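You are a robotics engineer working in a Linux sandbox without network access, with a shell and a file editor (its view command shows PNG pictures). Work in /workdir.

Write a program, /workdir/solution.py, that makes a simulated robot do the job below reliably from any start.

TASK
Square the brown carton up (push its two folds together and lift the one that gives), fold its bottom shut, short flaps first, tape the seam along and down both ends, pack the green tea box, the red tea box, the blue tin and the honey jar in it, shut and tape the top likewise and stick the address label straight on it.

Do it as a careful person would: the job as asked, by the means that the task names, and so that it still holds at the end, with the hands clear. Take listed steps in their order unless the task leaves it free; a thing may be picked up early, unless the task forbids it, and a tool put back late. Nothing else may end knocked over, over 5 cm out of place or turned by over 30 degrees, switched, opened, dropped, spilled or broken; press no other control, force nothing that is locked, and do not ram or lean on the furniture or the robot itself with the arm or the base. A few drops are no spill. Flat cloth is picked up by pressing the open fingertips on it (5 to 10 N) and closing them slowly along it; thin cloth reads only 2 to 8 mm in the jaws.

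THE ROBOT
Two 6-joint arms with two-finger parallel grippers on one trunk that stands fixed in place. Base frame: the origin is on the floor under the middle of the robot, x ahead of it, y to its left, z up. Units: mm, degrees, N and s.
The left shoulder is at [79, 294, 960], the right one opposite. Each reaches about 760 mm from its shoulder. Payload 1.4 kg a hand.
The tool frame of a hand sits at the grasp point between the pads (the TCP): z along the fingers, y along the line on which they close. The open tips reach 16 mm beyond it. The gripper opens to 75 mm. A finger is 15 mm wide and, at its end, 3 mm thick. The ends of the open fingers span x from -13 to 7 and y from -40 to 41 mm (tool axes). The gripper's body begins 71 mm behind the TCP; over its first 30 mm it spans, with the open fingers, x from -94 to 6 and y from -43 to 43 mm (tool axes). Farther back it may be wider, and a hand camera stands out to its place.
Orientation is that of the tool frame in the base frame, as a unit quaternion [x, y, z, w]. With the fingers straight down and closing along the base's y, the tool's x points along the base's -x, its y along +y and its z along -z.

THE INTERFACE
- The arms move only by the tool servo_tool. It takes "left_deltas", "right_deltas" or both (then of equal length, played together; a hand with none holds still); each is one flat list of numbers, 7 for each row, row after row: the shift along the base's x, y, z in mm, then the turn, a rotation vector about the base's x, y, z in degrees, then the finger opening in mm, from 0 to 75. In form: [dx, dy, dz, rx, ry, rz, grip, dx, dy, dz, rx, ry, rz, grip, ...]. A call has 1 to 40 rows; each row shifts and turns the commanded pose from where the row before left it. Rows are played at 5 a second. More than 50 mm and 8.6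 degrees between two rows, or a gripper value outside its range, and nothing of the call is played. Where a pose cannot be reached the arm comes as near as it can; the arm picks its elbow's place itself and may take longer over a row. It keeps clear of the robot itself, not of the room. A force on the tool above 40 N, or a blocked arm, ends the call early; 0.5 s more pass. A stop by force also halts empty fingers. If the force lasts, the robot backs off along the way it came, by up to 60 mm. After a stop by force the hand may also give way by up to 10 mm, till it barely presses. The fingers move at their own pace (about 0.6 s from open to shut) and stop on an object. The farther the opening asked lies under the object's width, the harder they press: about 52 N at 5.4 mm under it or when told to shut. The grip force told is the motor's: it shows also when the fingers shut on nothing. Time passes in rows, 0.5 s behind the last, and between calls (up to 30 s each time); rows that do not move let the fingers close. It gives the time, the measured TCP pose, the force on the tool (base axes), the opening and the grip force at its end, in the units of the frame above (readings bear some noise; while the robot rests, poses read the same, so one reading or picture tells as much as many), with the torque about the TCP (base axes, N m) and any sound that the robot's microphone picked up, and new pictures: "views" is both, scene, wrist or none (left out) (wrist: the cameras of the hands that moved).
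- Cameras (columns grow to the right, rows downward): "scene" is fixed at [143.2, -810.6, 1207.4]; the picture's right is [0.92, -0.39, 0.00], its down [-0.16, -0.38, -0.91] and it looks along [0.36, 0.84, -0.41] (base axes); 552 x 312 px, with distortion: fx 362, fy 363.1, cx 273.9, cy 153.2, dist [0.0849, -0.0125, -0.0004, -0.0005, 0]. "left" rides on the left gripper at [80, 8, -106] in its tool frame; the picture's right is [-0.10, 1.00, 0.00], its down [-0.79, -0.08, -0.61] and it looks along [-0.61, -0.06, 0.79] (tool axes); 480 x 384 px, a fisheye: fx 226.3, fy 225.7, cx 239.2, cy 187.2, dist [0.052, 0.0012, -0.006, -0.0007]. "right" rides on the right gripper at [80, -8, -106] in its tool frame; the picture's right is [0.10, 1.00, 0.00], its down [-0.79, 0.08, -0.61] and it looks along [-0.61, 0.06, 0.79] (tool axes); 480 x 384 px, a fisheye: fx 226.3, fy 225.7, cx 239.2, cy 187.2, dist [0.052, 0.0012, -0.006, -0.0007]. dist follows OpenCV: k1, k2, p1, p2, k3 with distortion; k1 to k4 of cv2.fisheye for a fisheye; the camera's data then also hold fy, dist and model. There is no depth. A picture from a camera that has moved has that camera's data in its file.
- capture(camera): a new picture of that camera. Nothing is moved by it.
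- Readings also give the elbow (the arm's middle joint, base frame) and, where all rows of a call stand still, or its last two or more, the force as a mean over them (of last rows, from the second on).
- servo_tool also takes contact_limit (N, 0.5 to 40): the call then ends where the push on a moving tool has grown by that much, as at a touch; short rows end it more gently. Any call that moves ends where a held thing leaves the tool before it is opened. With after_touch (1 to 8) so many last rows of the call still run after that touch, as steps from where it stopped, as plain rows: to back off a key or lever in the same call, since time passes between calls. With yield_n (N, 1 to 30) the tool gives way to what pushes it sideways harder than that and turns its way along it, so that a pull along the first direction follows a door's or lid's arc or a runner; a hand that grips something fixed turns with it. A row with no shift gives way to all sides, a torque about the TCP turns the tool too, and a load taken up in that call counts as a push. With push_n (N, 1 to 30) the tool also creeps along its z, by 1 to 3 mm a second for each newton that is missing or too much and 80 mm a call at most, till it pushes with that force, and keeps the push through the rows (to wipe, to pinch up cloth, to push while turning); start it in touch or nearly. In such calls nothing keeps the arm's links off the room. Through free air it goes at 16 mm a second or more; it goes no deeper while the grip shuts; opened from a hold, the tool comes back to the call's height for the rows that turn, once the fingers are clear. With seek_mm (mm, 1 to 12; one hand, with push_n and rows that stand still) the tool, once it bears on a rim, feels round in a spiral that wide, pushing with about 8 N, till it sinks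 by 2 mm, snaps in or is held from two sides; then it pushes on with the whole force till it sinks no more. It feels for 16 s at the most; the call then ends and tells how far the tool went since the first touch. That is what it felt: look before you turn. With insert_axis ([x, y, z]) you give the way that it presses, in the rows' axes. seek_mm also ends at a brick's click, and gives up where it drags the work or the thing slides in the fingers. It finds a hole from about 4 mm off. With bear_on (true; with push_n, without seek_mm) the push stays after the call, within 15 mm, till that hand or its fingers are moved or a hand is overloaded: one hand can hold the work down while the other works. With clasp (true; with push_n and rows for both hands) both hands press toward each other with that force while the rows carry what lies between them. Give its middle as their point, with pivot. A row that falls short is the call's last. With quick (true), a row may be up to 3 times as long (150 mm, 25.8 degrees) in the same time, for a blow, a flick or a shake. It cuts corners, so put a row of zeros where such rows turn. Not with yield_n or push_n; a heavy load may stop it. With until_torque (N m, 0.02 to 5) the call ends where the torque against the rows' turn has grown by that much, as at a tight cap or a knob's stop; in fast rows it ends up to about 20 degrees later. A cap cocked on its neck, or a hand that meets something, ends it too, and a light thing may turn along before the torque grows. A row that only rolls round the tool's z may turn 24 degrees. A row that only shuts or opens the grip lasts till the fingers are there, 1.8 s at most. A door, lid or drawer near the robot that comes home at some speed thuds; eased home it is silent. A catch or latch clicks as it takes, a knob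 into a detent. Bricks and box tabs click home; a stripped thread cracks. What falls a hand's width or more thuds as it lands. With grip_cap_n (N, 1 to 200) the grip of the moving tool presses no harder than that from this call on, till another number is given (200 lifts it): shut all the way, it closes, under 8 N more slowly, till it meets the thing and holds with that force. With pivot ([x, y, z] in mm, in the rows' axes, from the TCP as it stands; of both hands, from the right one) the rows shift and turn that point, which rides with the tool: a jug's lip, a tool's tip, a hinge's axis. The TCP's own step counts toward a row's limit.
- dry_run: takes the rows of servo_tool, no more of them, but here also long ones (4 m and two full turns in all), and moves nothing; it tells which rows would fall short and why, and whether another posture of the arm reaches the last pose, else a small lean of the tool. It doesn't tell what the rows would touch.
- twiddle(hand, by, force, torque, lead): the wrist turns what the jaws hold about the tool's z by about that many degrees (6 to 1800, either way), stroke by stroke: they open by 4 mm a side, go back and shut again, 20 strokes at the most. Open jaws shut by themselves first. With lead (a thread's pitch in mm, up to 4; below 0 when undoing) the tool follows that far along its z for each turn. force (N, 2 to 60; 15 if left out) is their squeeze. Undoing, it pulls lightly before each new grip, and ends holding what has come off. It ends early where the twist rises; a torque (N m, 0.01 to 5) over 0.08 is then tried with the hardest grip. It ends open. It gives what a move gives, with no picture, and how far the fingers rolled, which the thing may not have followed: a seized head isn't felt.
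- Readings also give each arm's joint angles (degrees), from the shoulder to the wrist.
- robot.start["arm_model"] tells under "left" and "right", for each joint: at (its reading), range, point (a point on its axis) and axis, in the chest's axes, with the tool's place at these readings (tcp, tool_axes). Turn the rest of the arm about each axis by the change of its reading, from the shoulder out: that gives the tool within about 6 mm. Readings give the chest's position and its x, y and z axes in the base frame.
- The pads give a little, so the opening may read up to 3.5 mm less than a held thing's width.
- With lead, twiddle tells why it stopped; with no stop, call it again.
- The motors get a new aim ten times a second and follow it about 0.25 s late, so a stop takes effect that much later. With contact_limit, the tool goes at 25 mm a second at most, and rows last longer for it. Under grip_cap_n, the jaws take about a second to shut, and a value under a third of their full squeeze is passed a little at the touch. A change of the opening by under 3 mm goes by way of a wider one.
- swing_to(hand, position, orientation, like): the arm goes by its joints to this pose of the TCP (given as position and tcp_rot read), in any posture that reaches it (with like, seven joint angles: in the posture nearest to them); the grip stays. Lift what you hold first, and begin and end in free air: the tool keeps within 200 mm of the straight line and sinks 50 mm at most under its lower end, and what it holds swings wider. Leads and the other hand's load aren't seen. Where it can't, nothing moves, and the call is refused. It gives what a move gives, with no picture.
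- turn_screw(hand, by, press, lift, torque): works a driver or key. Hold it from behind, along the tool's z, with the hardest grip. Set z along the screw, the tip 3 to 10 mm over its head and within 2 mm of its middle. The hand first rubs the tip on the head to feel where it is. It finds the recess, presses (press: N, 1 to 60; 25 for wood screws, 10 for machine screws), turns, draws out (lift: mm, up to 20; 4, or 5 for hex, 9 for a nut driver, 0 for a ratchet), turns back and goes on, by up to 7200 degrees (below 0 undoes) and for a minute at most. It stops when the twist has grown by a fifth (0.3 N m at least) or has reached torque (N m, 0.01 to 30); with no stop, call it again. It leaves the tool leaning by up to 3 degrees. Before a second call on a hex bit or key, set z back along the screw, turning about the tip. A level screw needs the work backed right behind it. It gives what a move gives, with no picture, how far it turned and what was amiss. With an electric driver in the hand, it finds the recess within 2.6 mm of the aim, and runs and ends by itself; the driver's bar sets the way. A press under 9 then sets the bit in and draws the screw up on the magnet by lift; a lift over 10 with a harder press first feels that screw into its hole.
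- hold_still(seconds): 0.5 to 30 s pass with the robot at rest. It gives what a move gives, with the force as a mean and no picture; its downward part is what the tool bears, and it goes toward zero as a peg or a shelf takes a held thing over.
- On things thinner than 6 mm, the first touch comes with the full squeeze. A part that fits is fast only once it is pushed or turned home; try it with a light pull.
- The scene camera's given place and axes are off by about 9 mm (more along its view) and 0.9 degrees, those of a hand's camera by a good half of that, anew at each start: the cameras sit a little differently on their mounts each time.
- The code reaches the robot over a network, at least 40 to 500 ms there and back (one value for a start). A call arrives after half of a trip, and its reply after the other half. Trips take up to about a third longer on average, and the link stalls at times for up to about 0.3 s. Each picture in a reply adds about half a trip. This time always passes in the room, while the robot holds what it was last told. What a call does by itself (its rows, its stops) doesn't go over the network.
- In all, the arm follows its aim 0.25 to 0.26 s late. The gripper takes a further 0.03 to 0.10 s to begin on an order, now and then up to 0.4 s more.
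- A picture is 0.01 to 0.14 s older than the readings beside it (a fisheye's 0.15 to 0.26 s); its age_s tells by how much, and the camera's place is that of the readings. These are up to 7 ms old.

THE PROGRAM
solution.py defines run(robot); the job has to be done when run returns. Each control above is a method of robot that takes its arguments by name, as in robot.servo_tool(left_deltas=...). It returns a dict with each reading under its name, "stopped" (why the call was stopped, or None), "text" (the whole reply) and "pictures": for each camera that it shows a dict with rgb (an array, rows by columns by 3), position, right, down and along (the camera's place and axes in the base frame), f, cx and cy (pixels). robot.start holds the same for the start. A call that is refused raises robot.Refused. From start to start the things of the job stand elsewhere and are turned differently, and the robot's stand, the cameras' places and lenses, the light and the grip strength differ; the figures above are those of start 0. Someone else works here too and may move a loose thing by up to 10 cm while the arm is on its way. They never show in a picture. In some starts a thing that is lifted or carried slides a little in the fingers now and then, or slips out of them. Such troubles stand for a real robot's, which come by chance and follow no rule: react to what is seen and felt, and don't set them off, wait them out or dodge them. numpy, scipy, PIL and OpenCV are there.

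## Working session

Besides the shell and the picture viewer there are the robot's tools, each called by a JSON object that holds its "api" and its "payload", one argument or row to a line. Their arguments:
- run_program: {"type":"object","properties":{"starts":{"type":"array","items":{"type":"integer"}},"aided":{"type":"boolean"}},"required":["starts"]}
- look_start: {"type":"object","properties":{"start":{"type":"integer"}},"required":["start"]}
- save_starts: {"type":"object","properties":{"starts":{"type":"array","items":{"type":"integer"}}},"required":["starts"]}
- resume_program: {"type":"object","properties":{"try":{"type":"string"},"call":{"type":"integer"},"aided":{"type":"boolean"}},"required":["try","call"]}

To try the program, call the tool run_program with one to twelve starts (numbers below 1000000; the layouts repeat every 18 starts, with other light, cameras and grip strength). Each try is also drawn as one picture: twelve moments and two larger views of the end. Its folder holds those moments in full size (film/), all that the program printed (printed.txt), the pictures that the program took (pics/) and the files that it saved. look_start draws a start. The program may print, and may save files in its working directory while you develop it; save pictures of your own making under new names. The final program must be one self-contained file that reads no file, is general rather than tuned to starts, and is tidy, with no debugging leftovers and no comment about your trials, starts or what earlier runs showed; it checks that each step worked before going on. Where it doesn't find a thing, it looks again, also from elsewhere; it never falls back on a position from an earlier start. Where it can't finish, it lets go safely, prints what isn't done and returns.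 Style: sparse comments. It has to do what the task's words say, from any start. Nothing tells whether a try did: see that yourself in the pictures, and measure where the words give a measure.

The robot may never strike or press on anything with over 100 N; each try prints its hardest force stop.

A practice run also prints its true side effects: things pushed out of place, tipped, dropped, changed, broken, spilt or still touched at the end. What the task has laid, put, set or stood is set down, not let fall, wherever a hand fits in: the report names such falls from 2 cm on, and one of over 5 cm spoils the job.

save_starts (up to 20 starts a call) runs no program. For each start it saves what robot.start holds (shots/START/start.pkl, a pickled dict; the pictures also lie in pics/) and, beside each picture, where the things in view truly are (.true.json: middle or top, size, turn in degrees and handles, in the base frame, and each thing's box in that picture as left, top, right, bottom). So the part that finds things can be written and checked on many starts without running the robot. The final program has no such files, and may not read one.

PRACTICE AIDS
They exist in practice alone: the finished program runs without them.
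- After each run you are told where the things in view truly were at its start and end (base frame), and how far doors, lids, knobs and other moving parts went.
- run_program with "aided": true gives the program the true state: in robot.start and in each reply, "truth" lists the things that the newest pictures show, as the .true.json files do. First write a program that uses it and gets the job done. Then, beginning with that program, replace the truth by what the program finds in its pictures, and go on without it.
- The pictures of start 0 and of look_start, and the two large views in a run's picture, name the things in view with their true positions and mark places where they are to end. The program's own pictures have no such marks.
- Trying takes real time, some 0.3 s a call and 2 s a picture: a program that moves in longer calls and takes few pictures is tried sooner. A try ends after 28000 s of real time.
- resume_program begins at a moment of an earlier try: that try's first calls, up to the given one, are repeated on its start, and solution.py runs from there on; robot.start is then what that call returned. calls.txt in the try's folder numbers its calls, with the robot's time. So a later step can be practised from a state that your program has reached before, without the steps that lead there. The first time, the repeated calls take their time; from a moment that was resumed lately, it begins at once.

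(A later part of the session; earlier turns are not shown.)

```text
truly, at the start (base frame, mm): brown carton middle [339.0, -205.0, 742.0], turned -90.0 degrees; green tea box middle [265.0, 30.0, 760.0], turned 63.0 degrees; brown carton inside top [294.0, -205.0, 818.0], turned -90.0 degrees; red tea box middle [258.0, 168.0, 760.0], turned -179.0 degrees; blue tin middle [379.0, 20.0, 760.0], turned -56.0 degrees; honey jar middle [513.0, -66.0, 760.0], turned -116.0 degrees; address label middle [484.0, 60.0, 815.0], turned -90.0 degrees; brown carton left wall middle [339.0, -170.0, 748.0], turned to 2.0 degrees (shut 90.0, open 0.0); brown carton front bottom flap middle [250.0, -205.0, 742.0], turned to 0.0 degrees (shut 90.0, open 0.0); brown carton left bottom flap middle [254.0, -170.0, 748.0], turned to 0.0 degrees (shut 90.0, open 0.0); label feeder middle [510.0, 60.0, 777.0], turned -90.0 degrees; brown carton back wall middle [339.0, -355.0, 751.0], turned to 178.0 degrees (shut 90.0, open 0.0); brown carton back bottom flap middle [250.0, -355.0, 751.0], turned to 0.0 degrees (shut 90.0, open 0.0); brown carton left top flap middle [424.0, -170.0, 748.0], turned to 0.0 degrees (shut 90.0, open 0.0); brown carton front top flap middle [428.0, -205.0, 742.0], turned to 0.0 degrees (shut 90.0, open 0.0); brown carton right wall middle [339.0, -390.0, 744.0], turned to 2.0 degrees (shut 90.0, open 0.0)
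truly, at the end (base frame, mm): brown carton middle [465.0, -130.0, 792.0], turned -57.0 degrees; address label middle [387.0, -188.0, 845.0], turned -146.0 degrees; brown carton right top flap middle [441.0, -234.0, 839.0], turned to 89.9 degrees (shut 90.0, open 0.0); brown carton back top flap middle [369.0, -194.0, 843.0], turned to 90.1 degrees (shut 90.0, open 0.0); brown carton right wall middle [462.0, -266.0, 792.0], turned to 89.8 degrees (shut 90.0, open 0.0); brown carton back wall middle [337.0, -215.0, 792.0], turned to 90.2 degrees (shut 90.0, open 0.0); red tape gun middle [368.0, -622.0, 769.0], turned 8.0 degrees; brown carton front top flap middle [433.0, -151.0, 843.0], turned to 90.2 degrees (shut 90.0, open 0.0); brown carton left top flap middle [361.0, -111.0, 837.0], turned to 93.5 degrees (shut 90.0, open 0.0); brown carton back bottom flap middle [369.0, -194.0, 742.0], turned to 90.0 degrees (shut 90.0, open 0.0); carton leaflet middle [663.0, -300.0, 873.0], turned -90.0 degrees; brown carton left wall middle [340.0, -79.0, 792.0], turned to 89.8 degrees (shut 90.0, open 0.0)
truly, parts that move: brown carton left wall turns from 90 (shut) to 0 (open) degrees: 2 at the start, 2 to 130.9 on the way, 89.8 at the end; brown carton front bottom flap turns from 90 (shut) to 0 (open) degrees: 0 at the start, -2.2 to 90.3 on the way, 90 at the end; brown carton left bottom flap turns from 90 (shut) to 0 (open) degrees: 0 at the start, 0 to 156.3 on the way, 89.7 at the end; brown carton back wall turns from 90 (shut) to 0 (open) degrees: 178 at the start, 49.1 to 178 on the way, 90.2 at the end; brown carton back bottom flap turns from 90 (shut) to 0 (open) degrees: 0 at the start, -8.9 to 90.3 on the way, 90 at the end; brown carton left top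 flap turns from 90 (shut) to 0 (open) degrees: 0 at the start, 0 to 154.9 on the way, 93.5 at the end; brown carton front top flap turns from 90 (shut) to 0 (open) degrees: 0 at the start, -8.5 to 90.3 on the way, 90.2 at the end; brown carton right wall turns from 90 (shut) to 0 (open) degrees: 2 at the start, 2 to 130.9 on the way, 89.8 at the end
The carton is packed, taped and labelled.

start 219: the program ran to its end; ended at 2486 s after 928 calls; force stops 1, the hardest at 40 N; side effects: none; picture: runs/076_start219/film.png
truly, at the start (base frame, mm): brown carton middle [424.0, -136.0, 742.0], turned -66.0 degrees; green tea box middle [375.0, 121.0, 760.0], turned -60.0 degrees; brown carton inside top [383.0, -154.0, 818.0], turned -66.0 degrees; red tea box middle [573.0, 281.0, 760.0], turned -131.0 degrees; blue tin middle [477.0, 160.0, 760.0], turned 101.0 degrees; honey jar middle [478.0, 323.0, 760.0], turned 65.0 degrees; address label middle [615.0, 108.0, 815.0], turned -81.0 degrees; brown carton left bottom flap middle [332.0, -139.0, 748.0], turned to 0.0 degrees (shut 90.0, open 0.0); brown carton front bottom flap middle [343.0, -173.0, 742.0], turned to 0.0 degrees (shut 90.0, open 0.0); brown carton left wall middle [409.0, -104.0, 748.0], turned to 2.0 degrees (shut 90.0, open 0.0); brown carton left top flap middle [487.0, -69.0, 748.0], turned to 0.0 degrees (shut 90.0, open 0.0); brown carton front top flap middle [505.0, -99.0, 742.0], turned to 0.0 degrees (shut 90.0, open 0.0); brown carton back bottom flap middle [405.0, -309.0, 751.0], turned to 0.0 degrees (shut 90.0, open 0.0); brown carton back wall middle [485.0, -273.0, 751.0], turned to 178.0 degrees (shut 90.0, open 0.0); brown carton right bottom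 flap middle [423.0, -340.0, 744.0], turned to -0.0 degrees (shut 90.0, open 0.0); brown carton back top flap middle [566.0, -236.0, 751.0], turned to 0.0 degrees (shut 90.0, open 0.0)
truly, at the end (base frame, mm): brown carton middle [462.0, -138.0, 792.0], turned -54.0 degrees; address label middle [383.0, -200.0, 845.0], turned -143.0 degrees; brown carton right top flap middle [443.0, -243.0, 839.0], turned to 89.9 degrees (shut 90.0, open 0.0); brown carton back top flap middle [369.0, -207.0, 843.0], turned to 90.1 degrees (shut 90.0, open 0.0); brown carton right wall middle [466.0, -274.0, 792.0], turned to 89.7 degrees (shut 90.0, open 0.0); brown carton back wall middle [338.0, -229.0, 792.0], turned to 90.3 degrees (shut 90.0, open 0.0); red tape gun middle [521.0, -464.0, 769.0], turned 23.0 degrees; brown carton front top flap middle [431.0, -161.0, 843.0], turned to 90.2 degrees (shut 90.0, open 0.0); brown carton left top flap middle [357.0, -124.0, 837.0], turned to 93.1 degrees (shut 90.0, open 0.0); brown carton left wall middle [334.0, -93.0, 792.0], turned to 89.7 degrees (shut 90.0, open 0.0)
truly, parts that move: brown carton left bottom flap turns from 90 (shut) to 0 (open) degrees: 0 at the start, 0 to 152.6 on the way, 89.7 at the end; brown carton front bottom flap turns from 90 (shut) to 0 (open) degrees: 0 at the start, -21.2 to 90.3 on the way, 90 at the end; brown carton left wall turns from 90 (shut) to 0 (open) degrees: 2 at the start, 2 to 131.6 on the way, 89.7 at the end; brown carton left top flap turns from 90 (shut) to 0 (open) degrees: 0 at the start, 0 to 154.1 on the way, 93.1 at the end; brown carton front top flap turns from 90 (shut) to 0 (open) degrees: 0 at the start, -10 to 90.3 on the way, 90.2 at the end; brown carton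 back bottom flap turns from 90 (shut) to 0 (open) degrees: 0 at the start, -20.1 to 90.3 on the way, 90 at the end; brown carton back wall turns from 90 (shut) to 0 (open) degrees: 178 at the start, 48.4 to 178 on the way, 90.3 at the end; brown carton right bottom flap turns from 90 (shut) to 0 (open) degrees: -0 at the start, -0 to 100.3 on the way, 89.7 at the end
The carton is packed, taped and labelled.

start 220: the program ran to its end; ended at 1983 s after 800 calls; force stops 0; side effects: none; picture: runs/076_start220/film.png
truly, at the start (base frame, mm): brown carton middle [288.0, -142.0, 742.0], turned -72.0 degrees; green tea box middle [371.0, 51.0, 760.0], turned 12.0 degrees; brown carton inside top [246.0, -156.0, 818.0], turned -72.0 degrees; red tea box middle [265.0, 202.0, 760.0], turned -172.0 degrees; blue tin middle [397.0, 150.0, 760.0], turned 157.0 degrees; honey jar middle [342.0, 324.0, 760.0], turned -33.0 degrees; address label middle [536.0, 156.0, 815.0], turned -96.0 degrees; brown carton left wall middle [277.0, -109.0, 748.0], turned to 2.0 degrees (shut 90.0, open 0.0); brown carton left top flap middle [358.0, -82.0, 748.0], turned to 0.0 degrees (shut 90.0, open 0.0); brown carton front top flap middle [373.0, -115.0, 742.0], turned to 0.0 degrees (shut 90.0, open 0.0); brown carton left bottom flap middle [197.0, -136.0, 748.0], turned to 0.0 degrees (shut 90.0, open 0.0); brown carton front bottom flap middle [204.0, -170.0, 742.0], turned to 0.0 degrees (shut 90.0, open 0.0); brown carton back wall middle [336.0, -285.0, 751.0], turned to 178.0 degrees (shut 90.0, open 0.0); brown carton back top flap middle [420.0, -257.0, 751.0], turned to 0.0 degrees (shut 90.0, open 0.0); brown carton back bottom flap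 middle [251.0, -313.0, 751.0], turned to 0.0 degrees (shut 90.0, open 0.0); label feeder middle [561.0, 153.0, 777.0], turned -96.0 degrees
truly, at the end (base frame, mm): brown carton middle [432.0, -129.0, 792.0], turned -57.0 degrees; brown carton inside top [368.0, -171.0, 748.0], turned -57.0 degrees; address label middle [536.0, 156.0, 815.0], turned -96.0 degrees; red tape gun middle [496.0, -589.0, 789.0], turned -172.0 degrees; brown carton right top flap middle [408.0, -233.0, 839.0], turned to 90.0 degrees (shut 90.0, open 0.0); brown carton right wall middle [429.0, -265.0, 792.0], turned to 89.5 degrees (shut 90.0, open 0.0); brown carton back top flap middle [336.0, -193.0, 843.0], turned to 90.2 degrees (shut 90.0, open 0.0); brown carton back wall middle [304.0, -214.0, 792.0], turned to 90.5 degrees (shut 90.0, open 0.0); brown carton front top flap middle [400.0, -150.0, 843.0], turned to 90.3 degrees (shut 90.0, open 0.0)
truly, parts that move: brown carton left wall turns from 90 (shut) to 0 (open) degrees: 2 at the start, 2 to 135 on the way, 89.5 at the end; brown carton left top flap turns from 90 (shut) to 0 (open) degrees: 0 at the start, 0 to 154.9 on the way, 93.5 at the end; brown carton front top flap turns from 90 (shut) to 0 (open) degrees: 0 at the start, -10.3 to 90.3 on the way, 90.3 at the end; brown carton left bottom flap turns from 90 (shut) to 0 (open) degrees: 0 at the start, 0 to 156 on the way, 89.7 at the end; brown carton front bottom flap turns from 90 (shut) to 0 (open) degrees: 0 at the start, -3.7 to 90.3 on the way, 90 at the end; brown carton back wall turns from 90 (shut) to 0 (open) degrees: 178 at the start, 45 to 178 on the way, 90.5 at the end; brown carton back top flap turns from 90 (shut) to 0 (open) degrees: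 0 at the start, -3.1 to 90.3 on the way, 90.2 at the end; brown carton back bottom flap turns from 90 (shut) to 0 (open) degrees: 0 at the start, -9.5 to 90.3 on the way, 90 at the end
Stopped: the tape gun is not to be seen. Not done: tape the top, stick the label on, put the tape gun back

start 221: the program ran to its end; ended at 1655 s after 741 calls; force stops 0; side effects: none; picture: runs/076_start221/film.png
truly, at the start (base frame, mm): brown carton middle [439.0, -55.0, 742.0], turned -90.0 degrees; green tea box middle [348.0, 119.0, 760.0], turned 2.0 degrees; brown carton inside top [394.0, -55.0, 818.0], turned -90.0 degrees; red tea box middle [351.0, 217.0, 760.0], turned -63.0 degrees; blue tin middle [503.0, 328.0, 760.0], turned 79.0 degrees; honey jar middle [433.0, 265.0, 760.0], turned -179.0 degrees; address label middle [584.0, 210.0, 815.0], turned -90.0 degrees; brown carton left bottom flap middle [354.0, -20.0, 748.0], turned to 0.0 degrees (shut 90.0, open 0.0); brown carton front bottom flap middle [350.0, -55.0, 742.0], turned to 0.0 degrees (shut 90.0, open 0.0); brown carton left wall middle [439.0, -20.0, 748.0], turned to 2.0 degrees (shut 90.0, open 0.0); brown carton back bottom flap middle [350.0, -205.0, 751.0], turned to 0.0 degrees (shut 90.0, open 0.0); brown carton right bottom flap middle [354.0, -240.0, 744.0], turned to -0.0 degrees (shut 90.0, open 0.0); brown carton back wall middle [439.0, -205.0, 751.0], turned to 178.0 degrees (shut 90.0, open 0.0); brown carton left top flap middle [524.0, -20.0, 748.0], turned to 0.0 degrees (shut 90.0, open 0.0); brown carton front top flap middle [528.0, -55.0, 742.0], turned to 0.0 degrees (shut 90.0, open 0.0); brown carton right wall middle [439.0, -240.0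, 744.0], turned to 2.0 degrees (shut 90.0, open 0.0)
truly, at the end (base frame, mm): brown carton middle [478.0, -128.0, 792.0], turned -55.0 degrees; address label middle [399.0, -188.0, 845.0], turned -143.0 degrees; brown carton right top flap middle [457.0, -232.0, 839.0], turned to 89.9 degrees (shut 90.0, open 0.0); red tape gun middle [465.0, -458.0, 769.0], turned 26.0 degrees; brown carton back top flap middle [384.0, -194.0, 843.0], turned to 90.0 degrees (shut 90.0, open 0.0); brown carton back wall middle [352.0, -216.0, 792.0], turned to 90.3 degrees (shut 90.0, open 0.0); brown carton right wall middle [479.0, -264.0, 792.0], turned to 89.7 degrees (shut 90.0, open 0.0); brown carton front top flap middle [447.0, -149.0, 843.0], turned to 90.2 degrees (shut 90.0, open 0.0); brown carton left top flap middle [373.0, -111.0, 837.0], turned to 92.7 degrees (shut 90.0, open 0.0); label feeder middle [610.0, 210.0, 777.0], turned -90.0 degrees; brown carton left wall middle [352.0, -80.0, 792.0], turned to 89.7 degrees (shut 90.0, open 0.0)
truly, parts that move: brown carton left bottom flap turns from 90 (shut) to 0 (open) degrees: 0 at the start, 0 to 152.7 on the way, 89.7 at the end; brown carton front bottom flap turns from 90 (shut) to 0 (open) degrees: 0 at the start, -2 to 90.3 on the way, 90 at the end; brown carton left wall turns from 90 (shut) to 0 (open) degrees: 2 at the start, 2 to 129.7 on the way, 89.7 at the end; brown carton back bottom flap turns from 90 (shut) to 0 (open) degrees: 0 at the start, -10.2 to 90.3 on the way, 90 at the end; brown carton right bottom flap turns from 90 (shut) to 0 (open) degrees: -0 at the start, -2.7 to 101 on the way, 89.7 at the end; brown carton back wall turns from 90 (shut) to 0 (open) degrees: 178 at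 the start, 50.3 to 178 on the way, 90.3 at the end; brown carton left top flap turns from 90 (shut) to 0 (open) degrees: 0 at the start, 0 to 153.6 on the way, 92.7 at the end; brown carton front top flap turns from 90 (shut) to 0 (open) degrees: 0 at the start, -9.5 to 90.3 on the way, 90.2 at the end
The carton is packed, taped and labelled.

start 222: the program ran to its end; ended at 1685 s after 693 calls; force stops 0; side effects: none; picture: runs/076_start222/film.png
truly, at the start (base frame, mm): brown carton middle [343.0, -116.0, 742.0], turned -94.0 degrees; green tea box middle [424.0, 91.0, 760.0], turned 62.0 degrees; brown carton inside top [299.0, -112.0, 818.0], turned -94.0 degrees; red tea box middle [299.0, 158.0, 760.0], turned 25.0 degrees; blue tin middle [367.0, 287.0, 760.0], turned 7.0 degrees; honey jar middle [281.0, 68.0, 760.0], turned -1.0 degrees; address label middle [549.0, 156.0, 815.0], turned -120.0 degrees; brown carton left wall middle [346.0, -81.0, 748.0], turned to 2.0 degrees (shut 90.0, open 0.0); brown carton left bottom flap middle [261.0, -74.0, 748.0], turned to 0.0 degrees (shut 90.0, open 0.0); brown carton front bottom flap middle [254.0, -109.0, 742.0], turned to 0.0 degrees (shut 90.0, open 0.0); brown carton left top flap middle [430.0, -87.0, 748.0], turned to 0.0 degrees (shut 90.0, open 0.0); brown carton front top flap middle [432.0, -122.0, 742.0], turned to 0.0 degrees (shut 90.0, open 0.0); brown carton back wall middle [332.0, -265.0, 751.0], turned to 178.0 degrees (shut 90.0, open 0.0); brown carton back bottom flap middle [243.0, -258.0, 751.0], turned to 0.0 degrees (shut 90.0, open 0.0); brown carton back top flap middle [420.0, -272.0, 751.0], turned to 0.0 degrees (shut 90.0, open 0.0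); brown carton right wall middle [329.0, -300.0, 744.0], turned to 2.0 degrees (shut 90.0, open 0.0)
truly, at the end (base frame, mm): brown carton middle [471.0, -132.0, 792.0], turned -55.0 degrees; address label middle [390.0, -193.0, 845.0], turned -145.0 degrees; red tape gun middle [410.0, -461.0, 769.0], turned 19.0 degrees; brown carton right top flap middle [450.0, -236.0, 839.0], turned to 89.9 degrees (shut 90.0, open 0.0); brown carton back top flap middle [376.0, -198.0, 843.0], turned to 90.1 degrees (shut 90.0, open 0.0); brown carton back wall middle [345.0, -219.0, 792.0], turned to 90.2 degrees (shut 90.0, open 0.0); brown carton right wall middle [471.0, -268.0, 792.0], turned to 89.8 degrees (shut 90.0, open 0.0); brown carton front top flap middle [440.0, -154.0, 843.0], turned to 90.2 degrees (shut 90.0, open 0.0); brown carton left top flap middle [366.0, -115.0, 837.0], turned to 92.8 degrees (shut 90.0, open 0.0); brown carton left wall middle [344.0, -84.0, 792.0], turned to 89.8 degrees (shut 90.0, open 0.0); label feeder middle [572.0, 143.0, 777.0], turned -120.0 degrees
truly, parts that move: brown carton left wall turns from 90 (shut) to 0 (open) degrees: 2 at the start, 2 to 131.8 on the way, 89.8 at the end; brown carton left bottom flap turns from 90 (shut) to 0 (open) degrees: 0 at the start, 0 to 154.8 on the way, 89.7 at the end; brown carton front bottom flap turns from 90 (shut) to 0 (open) degrees: 0 at the start, -2.1 to 90.3 on the way, 90 at the end; brown carton left top flap turns from 90 (shut) to 0 (open) degrees: 0 at the start, 0 to 153.7 on the way, 92.8 at the end; brown carton front top flap turns from 90 (shut) to 0 (open) degrees: 0 at the start, -9 to 90.3 on the way, 90.2 at the end; brown carton back wall turns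 from 90 (shut) to 0 (open) degrees: 178 at the start, 48.2 to 178 on the way, 90.2 at the end; brown carton back bottom flap turns from 90 (shut) to 0 (open) degrees: 0 at the start, -9.3 to 90.3 on the way, 90 at the end; brown carton back top flap turns from 90 (shut) to 0 (open) degrees: 0 at the start, -0.8 to 90.3 on the way, 90.1 at the end
The carton is packed, taped and labelled.

start 223: the program ran to its end; ended at 1763 s after 738 calls; force stops 0; side effects: none; picture: runs/076_start223/film.png
truly, at the start (base frame, mm): brown carton middle [464.0, -165.0, 742.0], turned -96.0 degrees; green tea box middle [321.0, 76.0, 760.0], turned 65.0 degrees; brown carton inside top [420.0, -160.0, 818.0], turned -96.0 degrees; red tea box middle [412.0, 26.0, 760.0], turned 100.0 degrees; blue tin middle [512.0, 135.0, 760.0], turned 65.0 degrees; honey jar middle [525.0, 8.0, 760.0], turned 44.0 degrees; address label middle [659.0, 46.0, 815.0], turned -76.0 degrees; brown carton left bottom flap middle [384.0, -121.0, 748.0], turned to 0.0 degrees (shut 90.0, open 0.0); brown carton front bottom flap middle [376.0, -155.0, 742.0], turned to 0.0 degrees (shut 90.0, open 0.0); brown carton left wall middle [468.0, -130.0, 748.0], turned to 2.0 degrees (shut 90.0, open 0.0); brown carton back bottom flap middle [359.0, -304.0, 751.0], turned to 0.0 degrees (shut 90.0, open 0.0); brown carton back wall middle [447.0, -314.0, 751.0], turned to 178.0 degrees (shut 90.0, open 0.0); brown carton right bottom flap middle [359.0, -340.0, 744.0], turned to -0.0 degrees (shut 90.0, open 0.0); brown carton left top flap middle [553.0, -140.0, 748.0], turned to 0.0 degrees (shut 90.0, open 0.0); brown carton right wall middle [443.0, -349.0, 744.0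], turned to 2.0 degrees (shut 90.0, open 0.0); brown carton front top flap middle [552.0, -175.0, 742.0], turned to 0.0 degrees (shut 90.0, open 0.0)
truly, at the end (base frame, mm): brown carton middle [468.0, -125.0, 792.0], turned -55.0 degrees; address label middle [391.0, -185.0, 845.0], turned -146.0 degrees; brown carton right top flap middle [447.0, -229.0, 839.0], turned to 89.9 degrees (shut 90.0, open 0.0); brown carton back top flap middle [373.0, -191.0, 843.0], turned to 90.1 degrees (shut 90.0, open 0.0); brown carton right wall middle [468.0, -261.0, 792.0], turned to 89.7 degrees (shut 90.0, open 0.0); brown carton back wall middle [342.0, -213.0, 792.0], turned to 90.3 degrees (shut 90.0, open 0.0); brown carton front top flap middle [437.0, -147.0, 843.0], turned to 90.2 degrees (shut 90.0, open 0.0); brown carton left top flap middle [363.0, -108.0, 837.0], turned to 93.1 degrees (shut 90.0, open 0.0); brown carton back bottom flap middle [373.0, -191.0, 742.0], turned to 90.0 degrees (shut 90.0, open 0.0); red tape gun middle [551.0, -592.0, 769.0], turned 23.0 degrees; brown carton left wall middle [341.0, -77.0, 792.0], turned to 89.7 degrees (shut 90.0, open 0.0)
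truly, parts that move: brown carton left bottom flap turns from 90 (shut) to 0 (open) degrees: 0 at the start, 0 to 153.9 on the way, 89.7 at the end; brown carton front bottom flap turns from 90 (shut) to 0 (open) degrees: 0 at the start, -2.1 to 90.3 on the way, 90 at the end; brown carton left wall turns from 90 (shut) to 0 (open) degrees: 2 at the start, 2 to 131.7 on the way, 89.7 at the end; brown carton back bottom flap turns from 90 (shut) to 0 (open) degrees: 0 at the start, -8.2 to 90.3 on the way, 90 at the end; brown carton back wall turns from 90 (shut) to 0 (open) degrees: 178 at the start, 48.3 to 178 on the way, 90.3 at the end; brown carton right bottom flap turns from 90 (shut) to 0 (open) degrees: -0 at the start, -1.3 to 97.8 on the way, 89.7 at the end; brown carton left top flap turns from 90 (shut) to 0 (open) degrees: 0 at the start, 0 to 154 on the way, 93.1 at the end; brown carton right wall turns from 90 (shut) to 0 (open) degrees: 2 at the start, 2 to 131.7 on the way, 89.7 at the end
The carton is packed, taped and labelled.
```

```bash
cd /workdir && cp solution.py final_076.py && rm -rf src_076 && cp -r src src_076 && cmp solution.py runs/076_start212/solution.py; python3 chk.py 76 212 213 214 215 216 217 && cp v/a.png v/b.png && python3 chk.py 76 218 219 221 222 223; cat chk.py
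```

```text
212 [338, 545, 739, 780]
213 [337, 528, 710, 751]
214 [316, 514, 697, 738]
215 [341, 522, 760, 802]
216 [319, 528, 716, 756]
217 [309, 494, 685, 728]
218 [323, 496, 677, 718]
219 [560, 764, 927, 969]
221 [354, 557, 749, 791]
222 [349, 517, 700, 742]
223 [370, 560, 749, 789]
import sys,glob,json,re
from lib import *
def crop(p,target,half=170,size=250):
    c=json.load(open(p[:-3]+'json')); im=np.array(Image.open(p).convert('RGB'))
    R=np.column_stack([c['right'],c['down'],c['along']]); e=np.array(c['position'])
    z=unit(target-e); x=unit(np.cross(z,Z)); y=np.cross(z,x); d=np.linalg.norm(target-e)
    u=np.linspace(-half,half,size); D=(z*d+u[None,:,None]*x+u[:,None,None]*y)@R
    th=np.arctan2(np.hypot(D[...,0],D[...,1]),D[...,2]); k=c['dist']; r=th*(1+k[0]*th**2+k[1]*th**4+k[2]*th**6+k[3]*th**8)/np.hypot(D[...,0],D[...,1])
    o=cv2.remap(im,np.float32(c['cx']+c['f']*r*D[...,0]),np.float32(c['cy']+c['fy']*r*D[...,1]),cv2.INTER_CUBIC)
    return (255*(o/255.)**.7).astype(np.uint8)
def aim(p,z=800):
    c=json.load(open(p[:-3]+'json')); R=np.column_stack([c['right'],c['down'],c['along']]); d=R@np.array([0,-.36,1]); e=np.array(c['position']); return e+d*(z-e[2])/d[2]
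run=int(sys.argv[1]); ims=[]
for s in sys.argv[2:]:
    P=sorted(glob.glob(rundir((run,int(s)))+'/pics/*.png'),key=lambda p:int(p.split('/')[-1].split('_')[0]))[31:]
    C=[json.load(open(p[:-3]+'json')) for p in P]
    I=[i for i in range(2,len(P)-2) if 'left' in P[i] and 'right' in P[i+1] and 'right' in P[i-1] and 'right' in P[i-2] and int(P[i].split('/')[-1].split('_')[0])-int(P[i-1].split('/')[-1].split('_')[0])>40]
    b,t=I[0],I[-1]
    def goods(p):
        a=crop(p,aim(p),110).astype(float); g=((a[...,1]>1.2*a[...,0])&(a[...,1]>1.15*a[...,2])).sum(); r=((a[...,0]>1.7*a[...,1])&(a[...,2]>.8*a[...,1])).sum(); return min(g,r)
    num=lambda i:int(P[i].split('/')[-1].split('_')[0])
    J=[i for i in range(b+4,t-1) if num(i+1)-num(i)>30]
    g=J[-2] if len(J)>1 else J[-1]
    g=max((g,g-1),key=lambda i:goods(P[i]))
    l=max(i for i in range(len(P)-2) if 'left' in P[i] and 'left' in P[i-1] and i>t+3 and i<t+8)+2
    print(s,[num(i) for i in (b,g,t,l)])
    ims+=[crop(P[i],aim(P[i],z),h,230) for i,z,h in ((b,830,130),(b+1,830,130),(g,800,130),(t,800,130),(t+1,800,130),(l,845,140))]
tile(ims,6)
```

View /workdir/v/b.png

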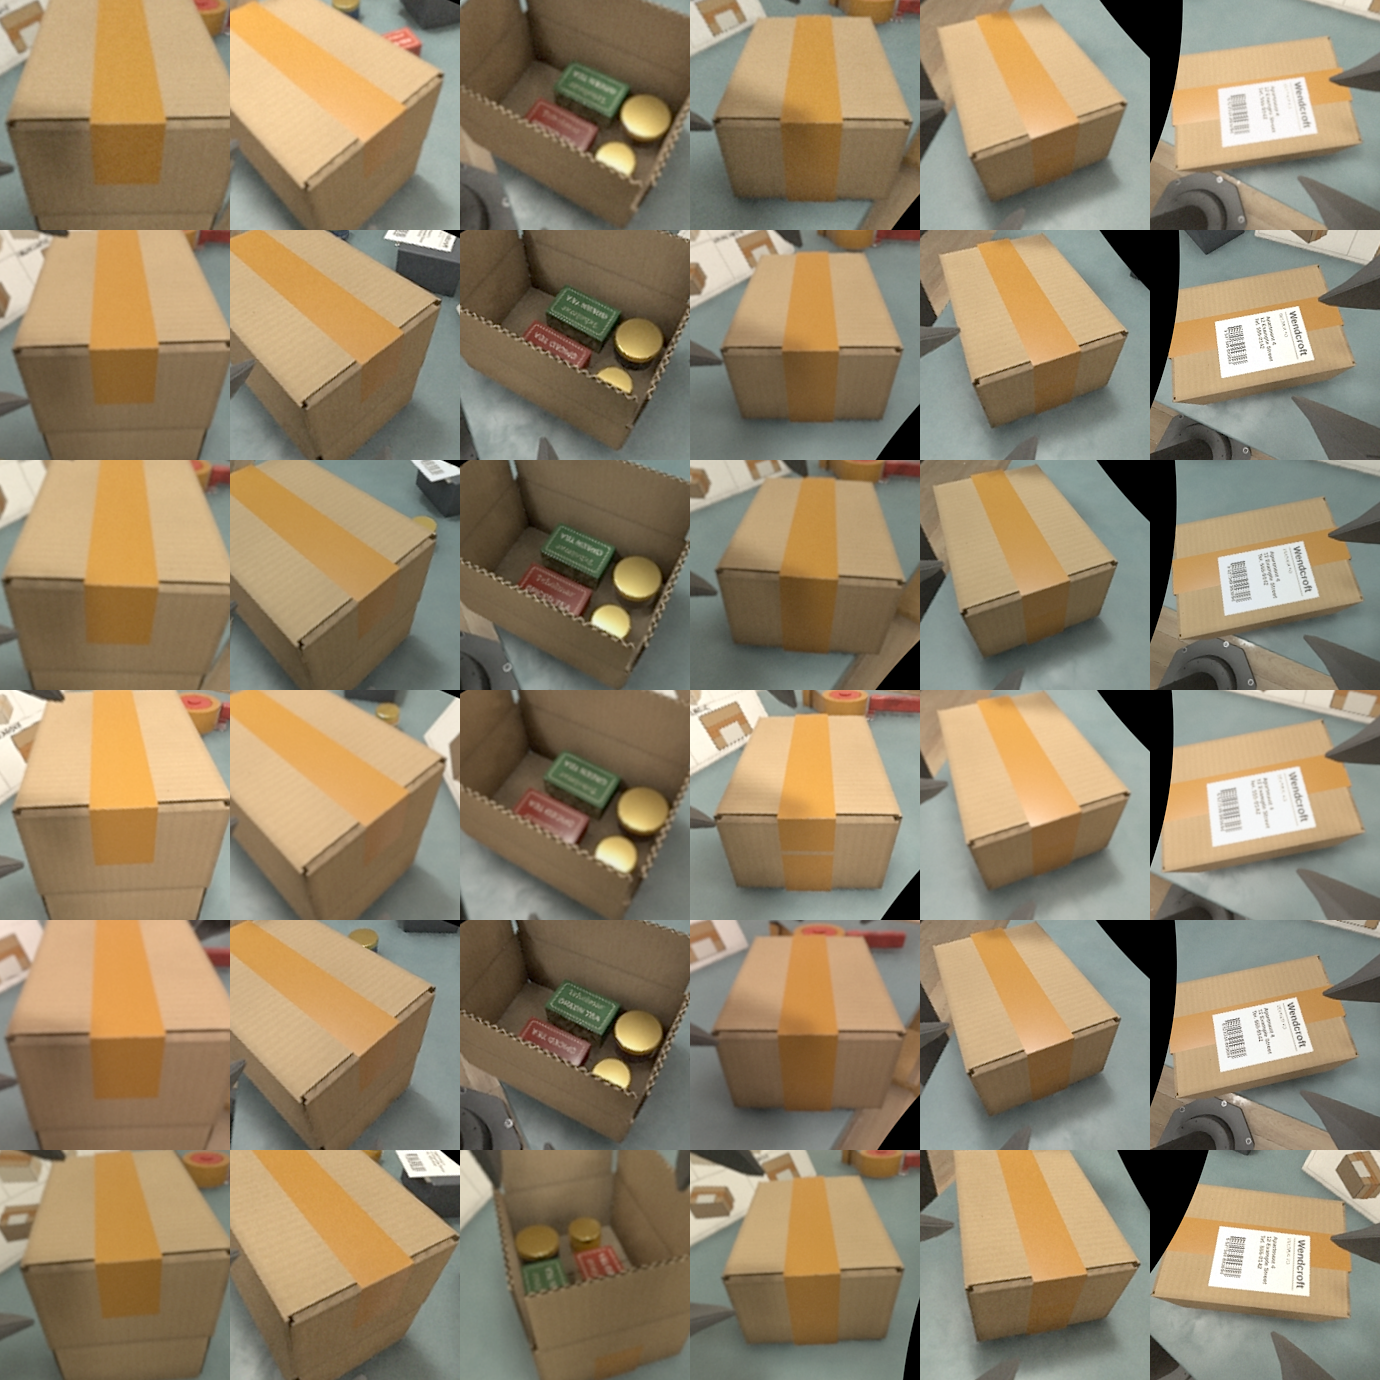

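View /workdir/v/a.png

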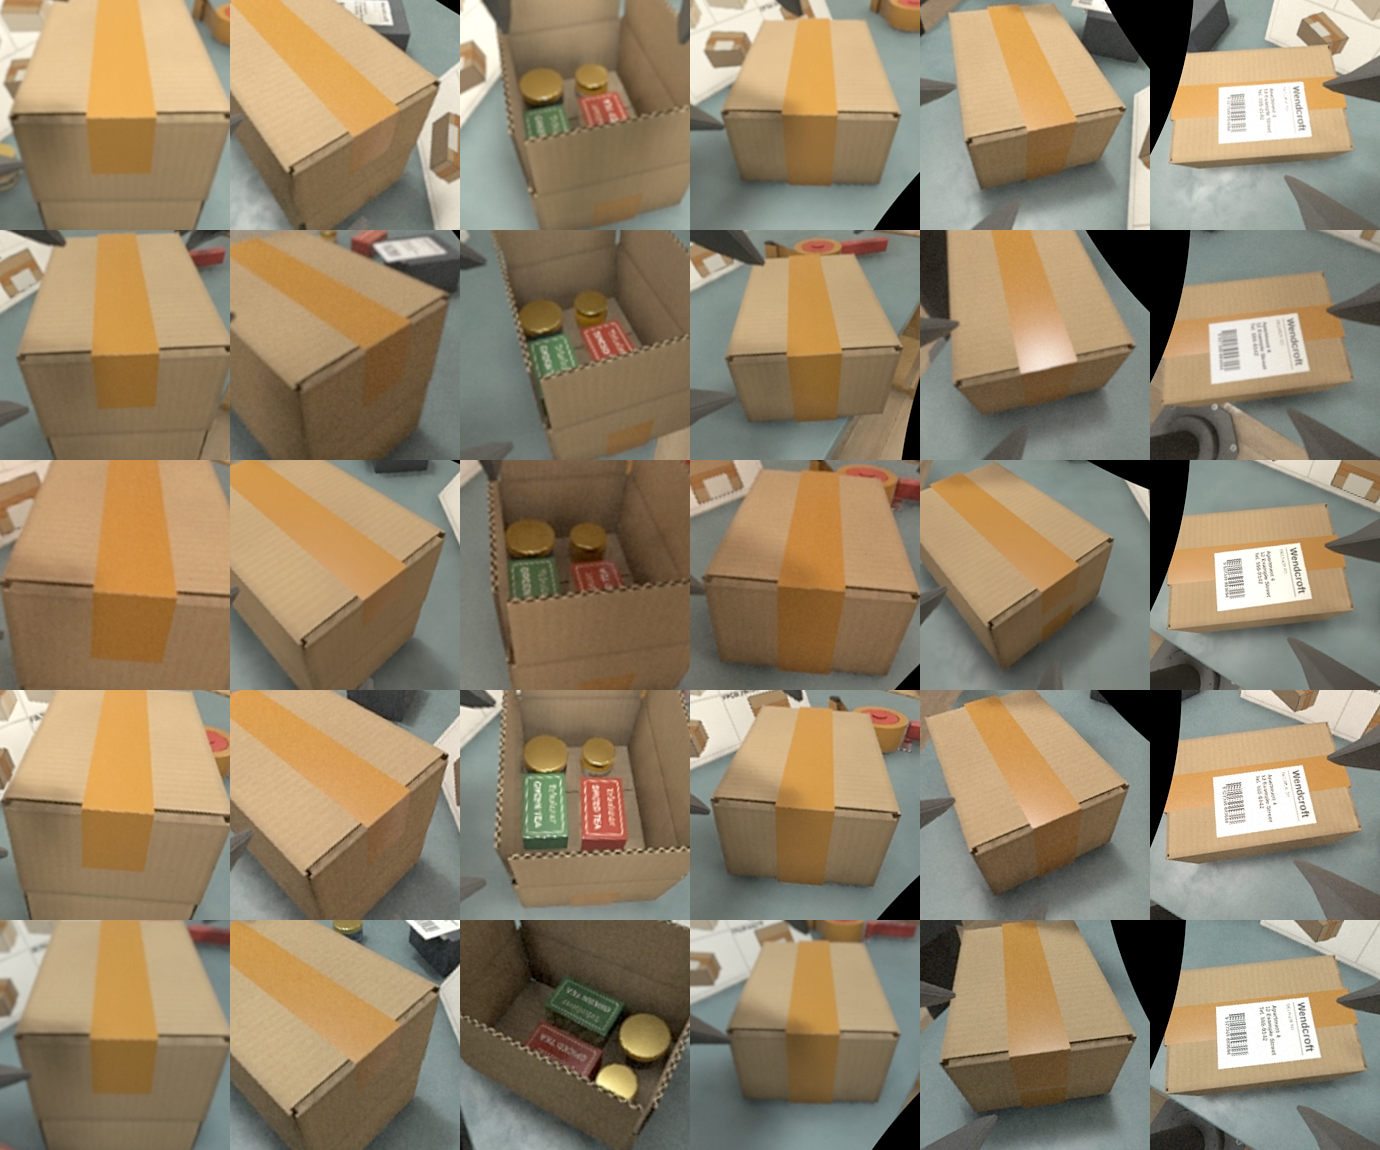

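```bash
cd /workdir && ls runs/076_start220; ls runs/076_start220/pics/*.png | sed 's/.*\///' | sort -n | tail -75 | tr '\n' ' '; echo; sed -n 1,3p runs/076_start220/calls.txt | cut -c1-200; grep -viE "^ *[0-9]+[:. ].*servo_tool" runs/076_start220/calls.txt | cut -c1-150 | tail; echo; grep -iE "stop|swing|refus" runs/076_start219/calls.txt | cut -c1-200
```

```text
calls.txt
film
film.png
pics
printed.txt
solution.py
355_right.png 357_left.png 371_right.png 373_left.png 389_left.png 391_right.png 396_right.png 399_right.png 401_right.png 405_right.png 422_right.png 425_left.png 430_left.png 452_right.png 471_right.png 473_left.png 478_right.png 498_right.png 500_left.png 507_left.png 530_right.png 549_right.png 551_left.png 564_left.png 566_right.png 606_right.png 609_left.png 645_left.png 647_right.png 668_left.png 670_right.png 673_right.png 675_right.png 687_right.png 690_left.png 702_right.png 712_right.png 768_right.png 770_left.png 772_right.png 774_right.png 776_right.png 778_right.png 780_right.png 782_right.png 784_right.png 786_right.png 795_right.png 797_left.png 799_right.png 801_right.png 803_right.png 805_right.png 807_right.png 809_right.png 811_right.png 813_right.png 822_right.png 824_left.png 826_right.png 828_right.png 830_right.png 832_right.png 834_right.png 836_right.png 838_right.png 840_right.png 849_right.png 851_right.png 853_right.png 855_right.png 857_right.png 859_right.png 861_right.png 863_right.png 
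1 3.2 s servo_tool
2 7.3 s servo_tool
3 8.5 s servo_tool
187 511.4 s hold_still
212 582.0 s hold_still
223 614.0 s hold_still
531 1264.5 s hold_still
547 1305.8 s hold_still
571 1365.6 s hold_still
583 1396.7 s hold_still
608 1449.0 s hold_still
697 1634.0 s swing_to
698 1634.8 s swing_to

260 771.1 s swing_to
261 772.1 s swing_to
380 1171.7 s swing_to
381 1172.7 s swing_to
```

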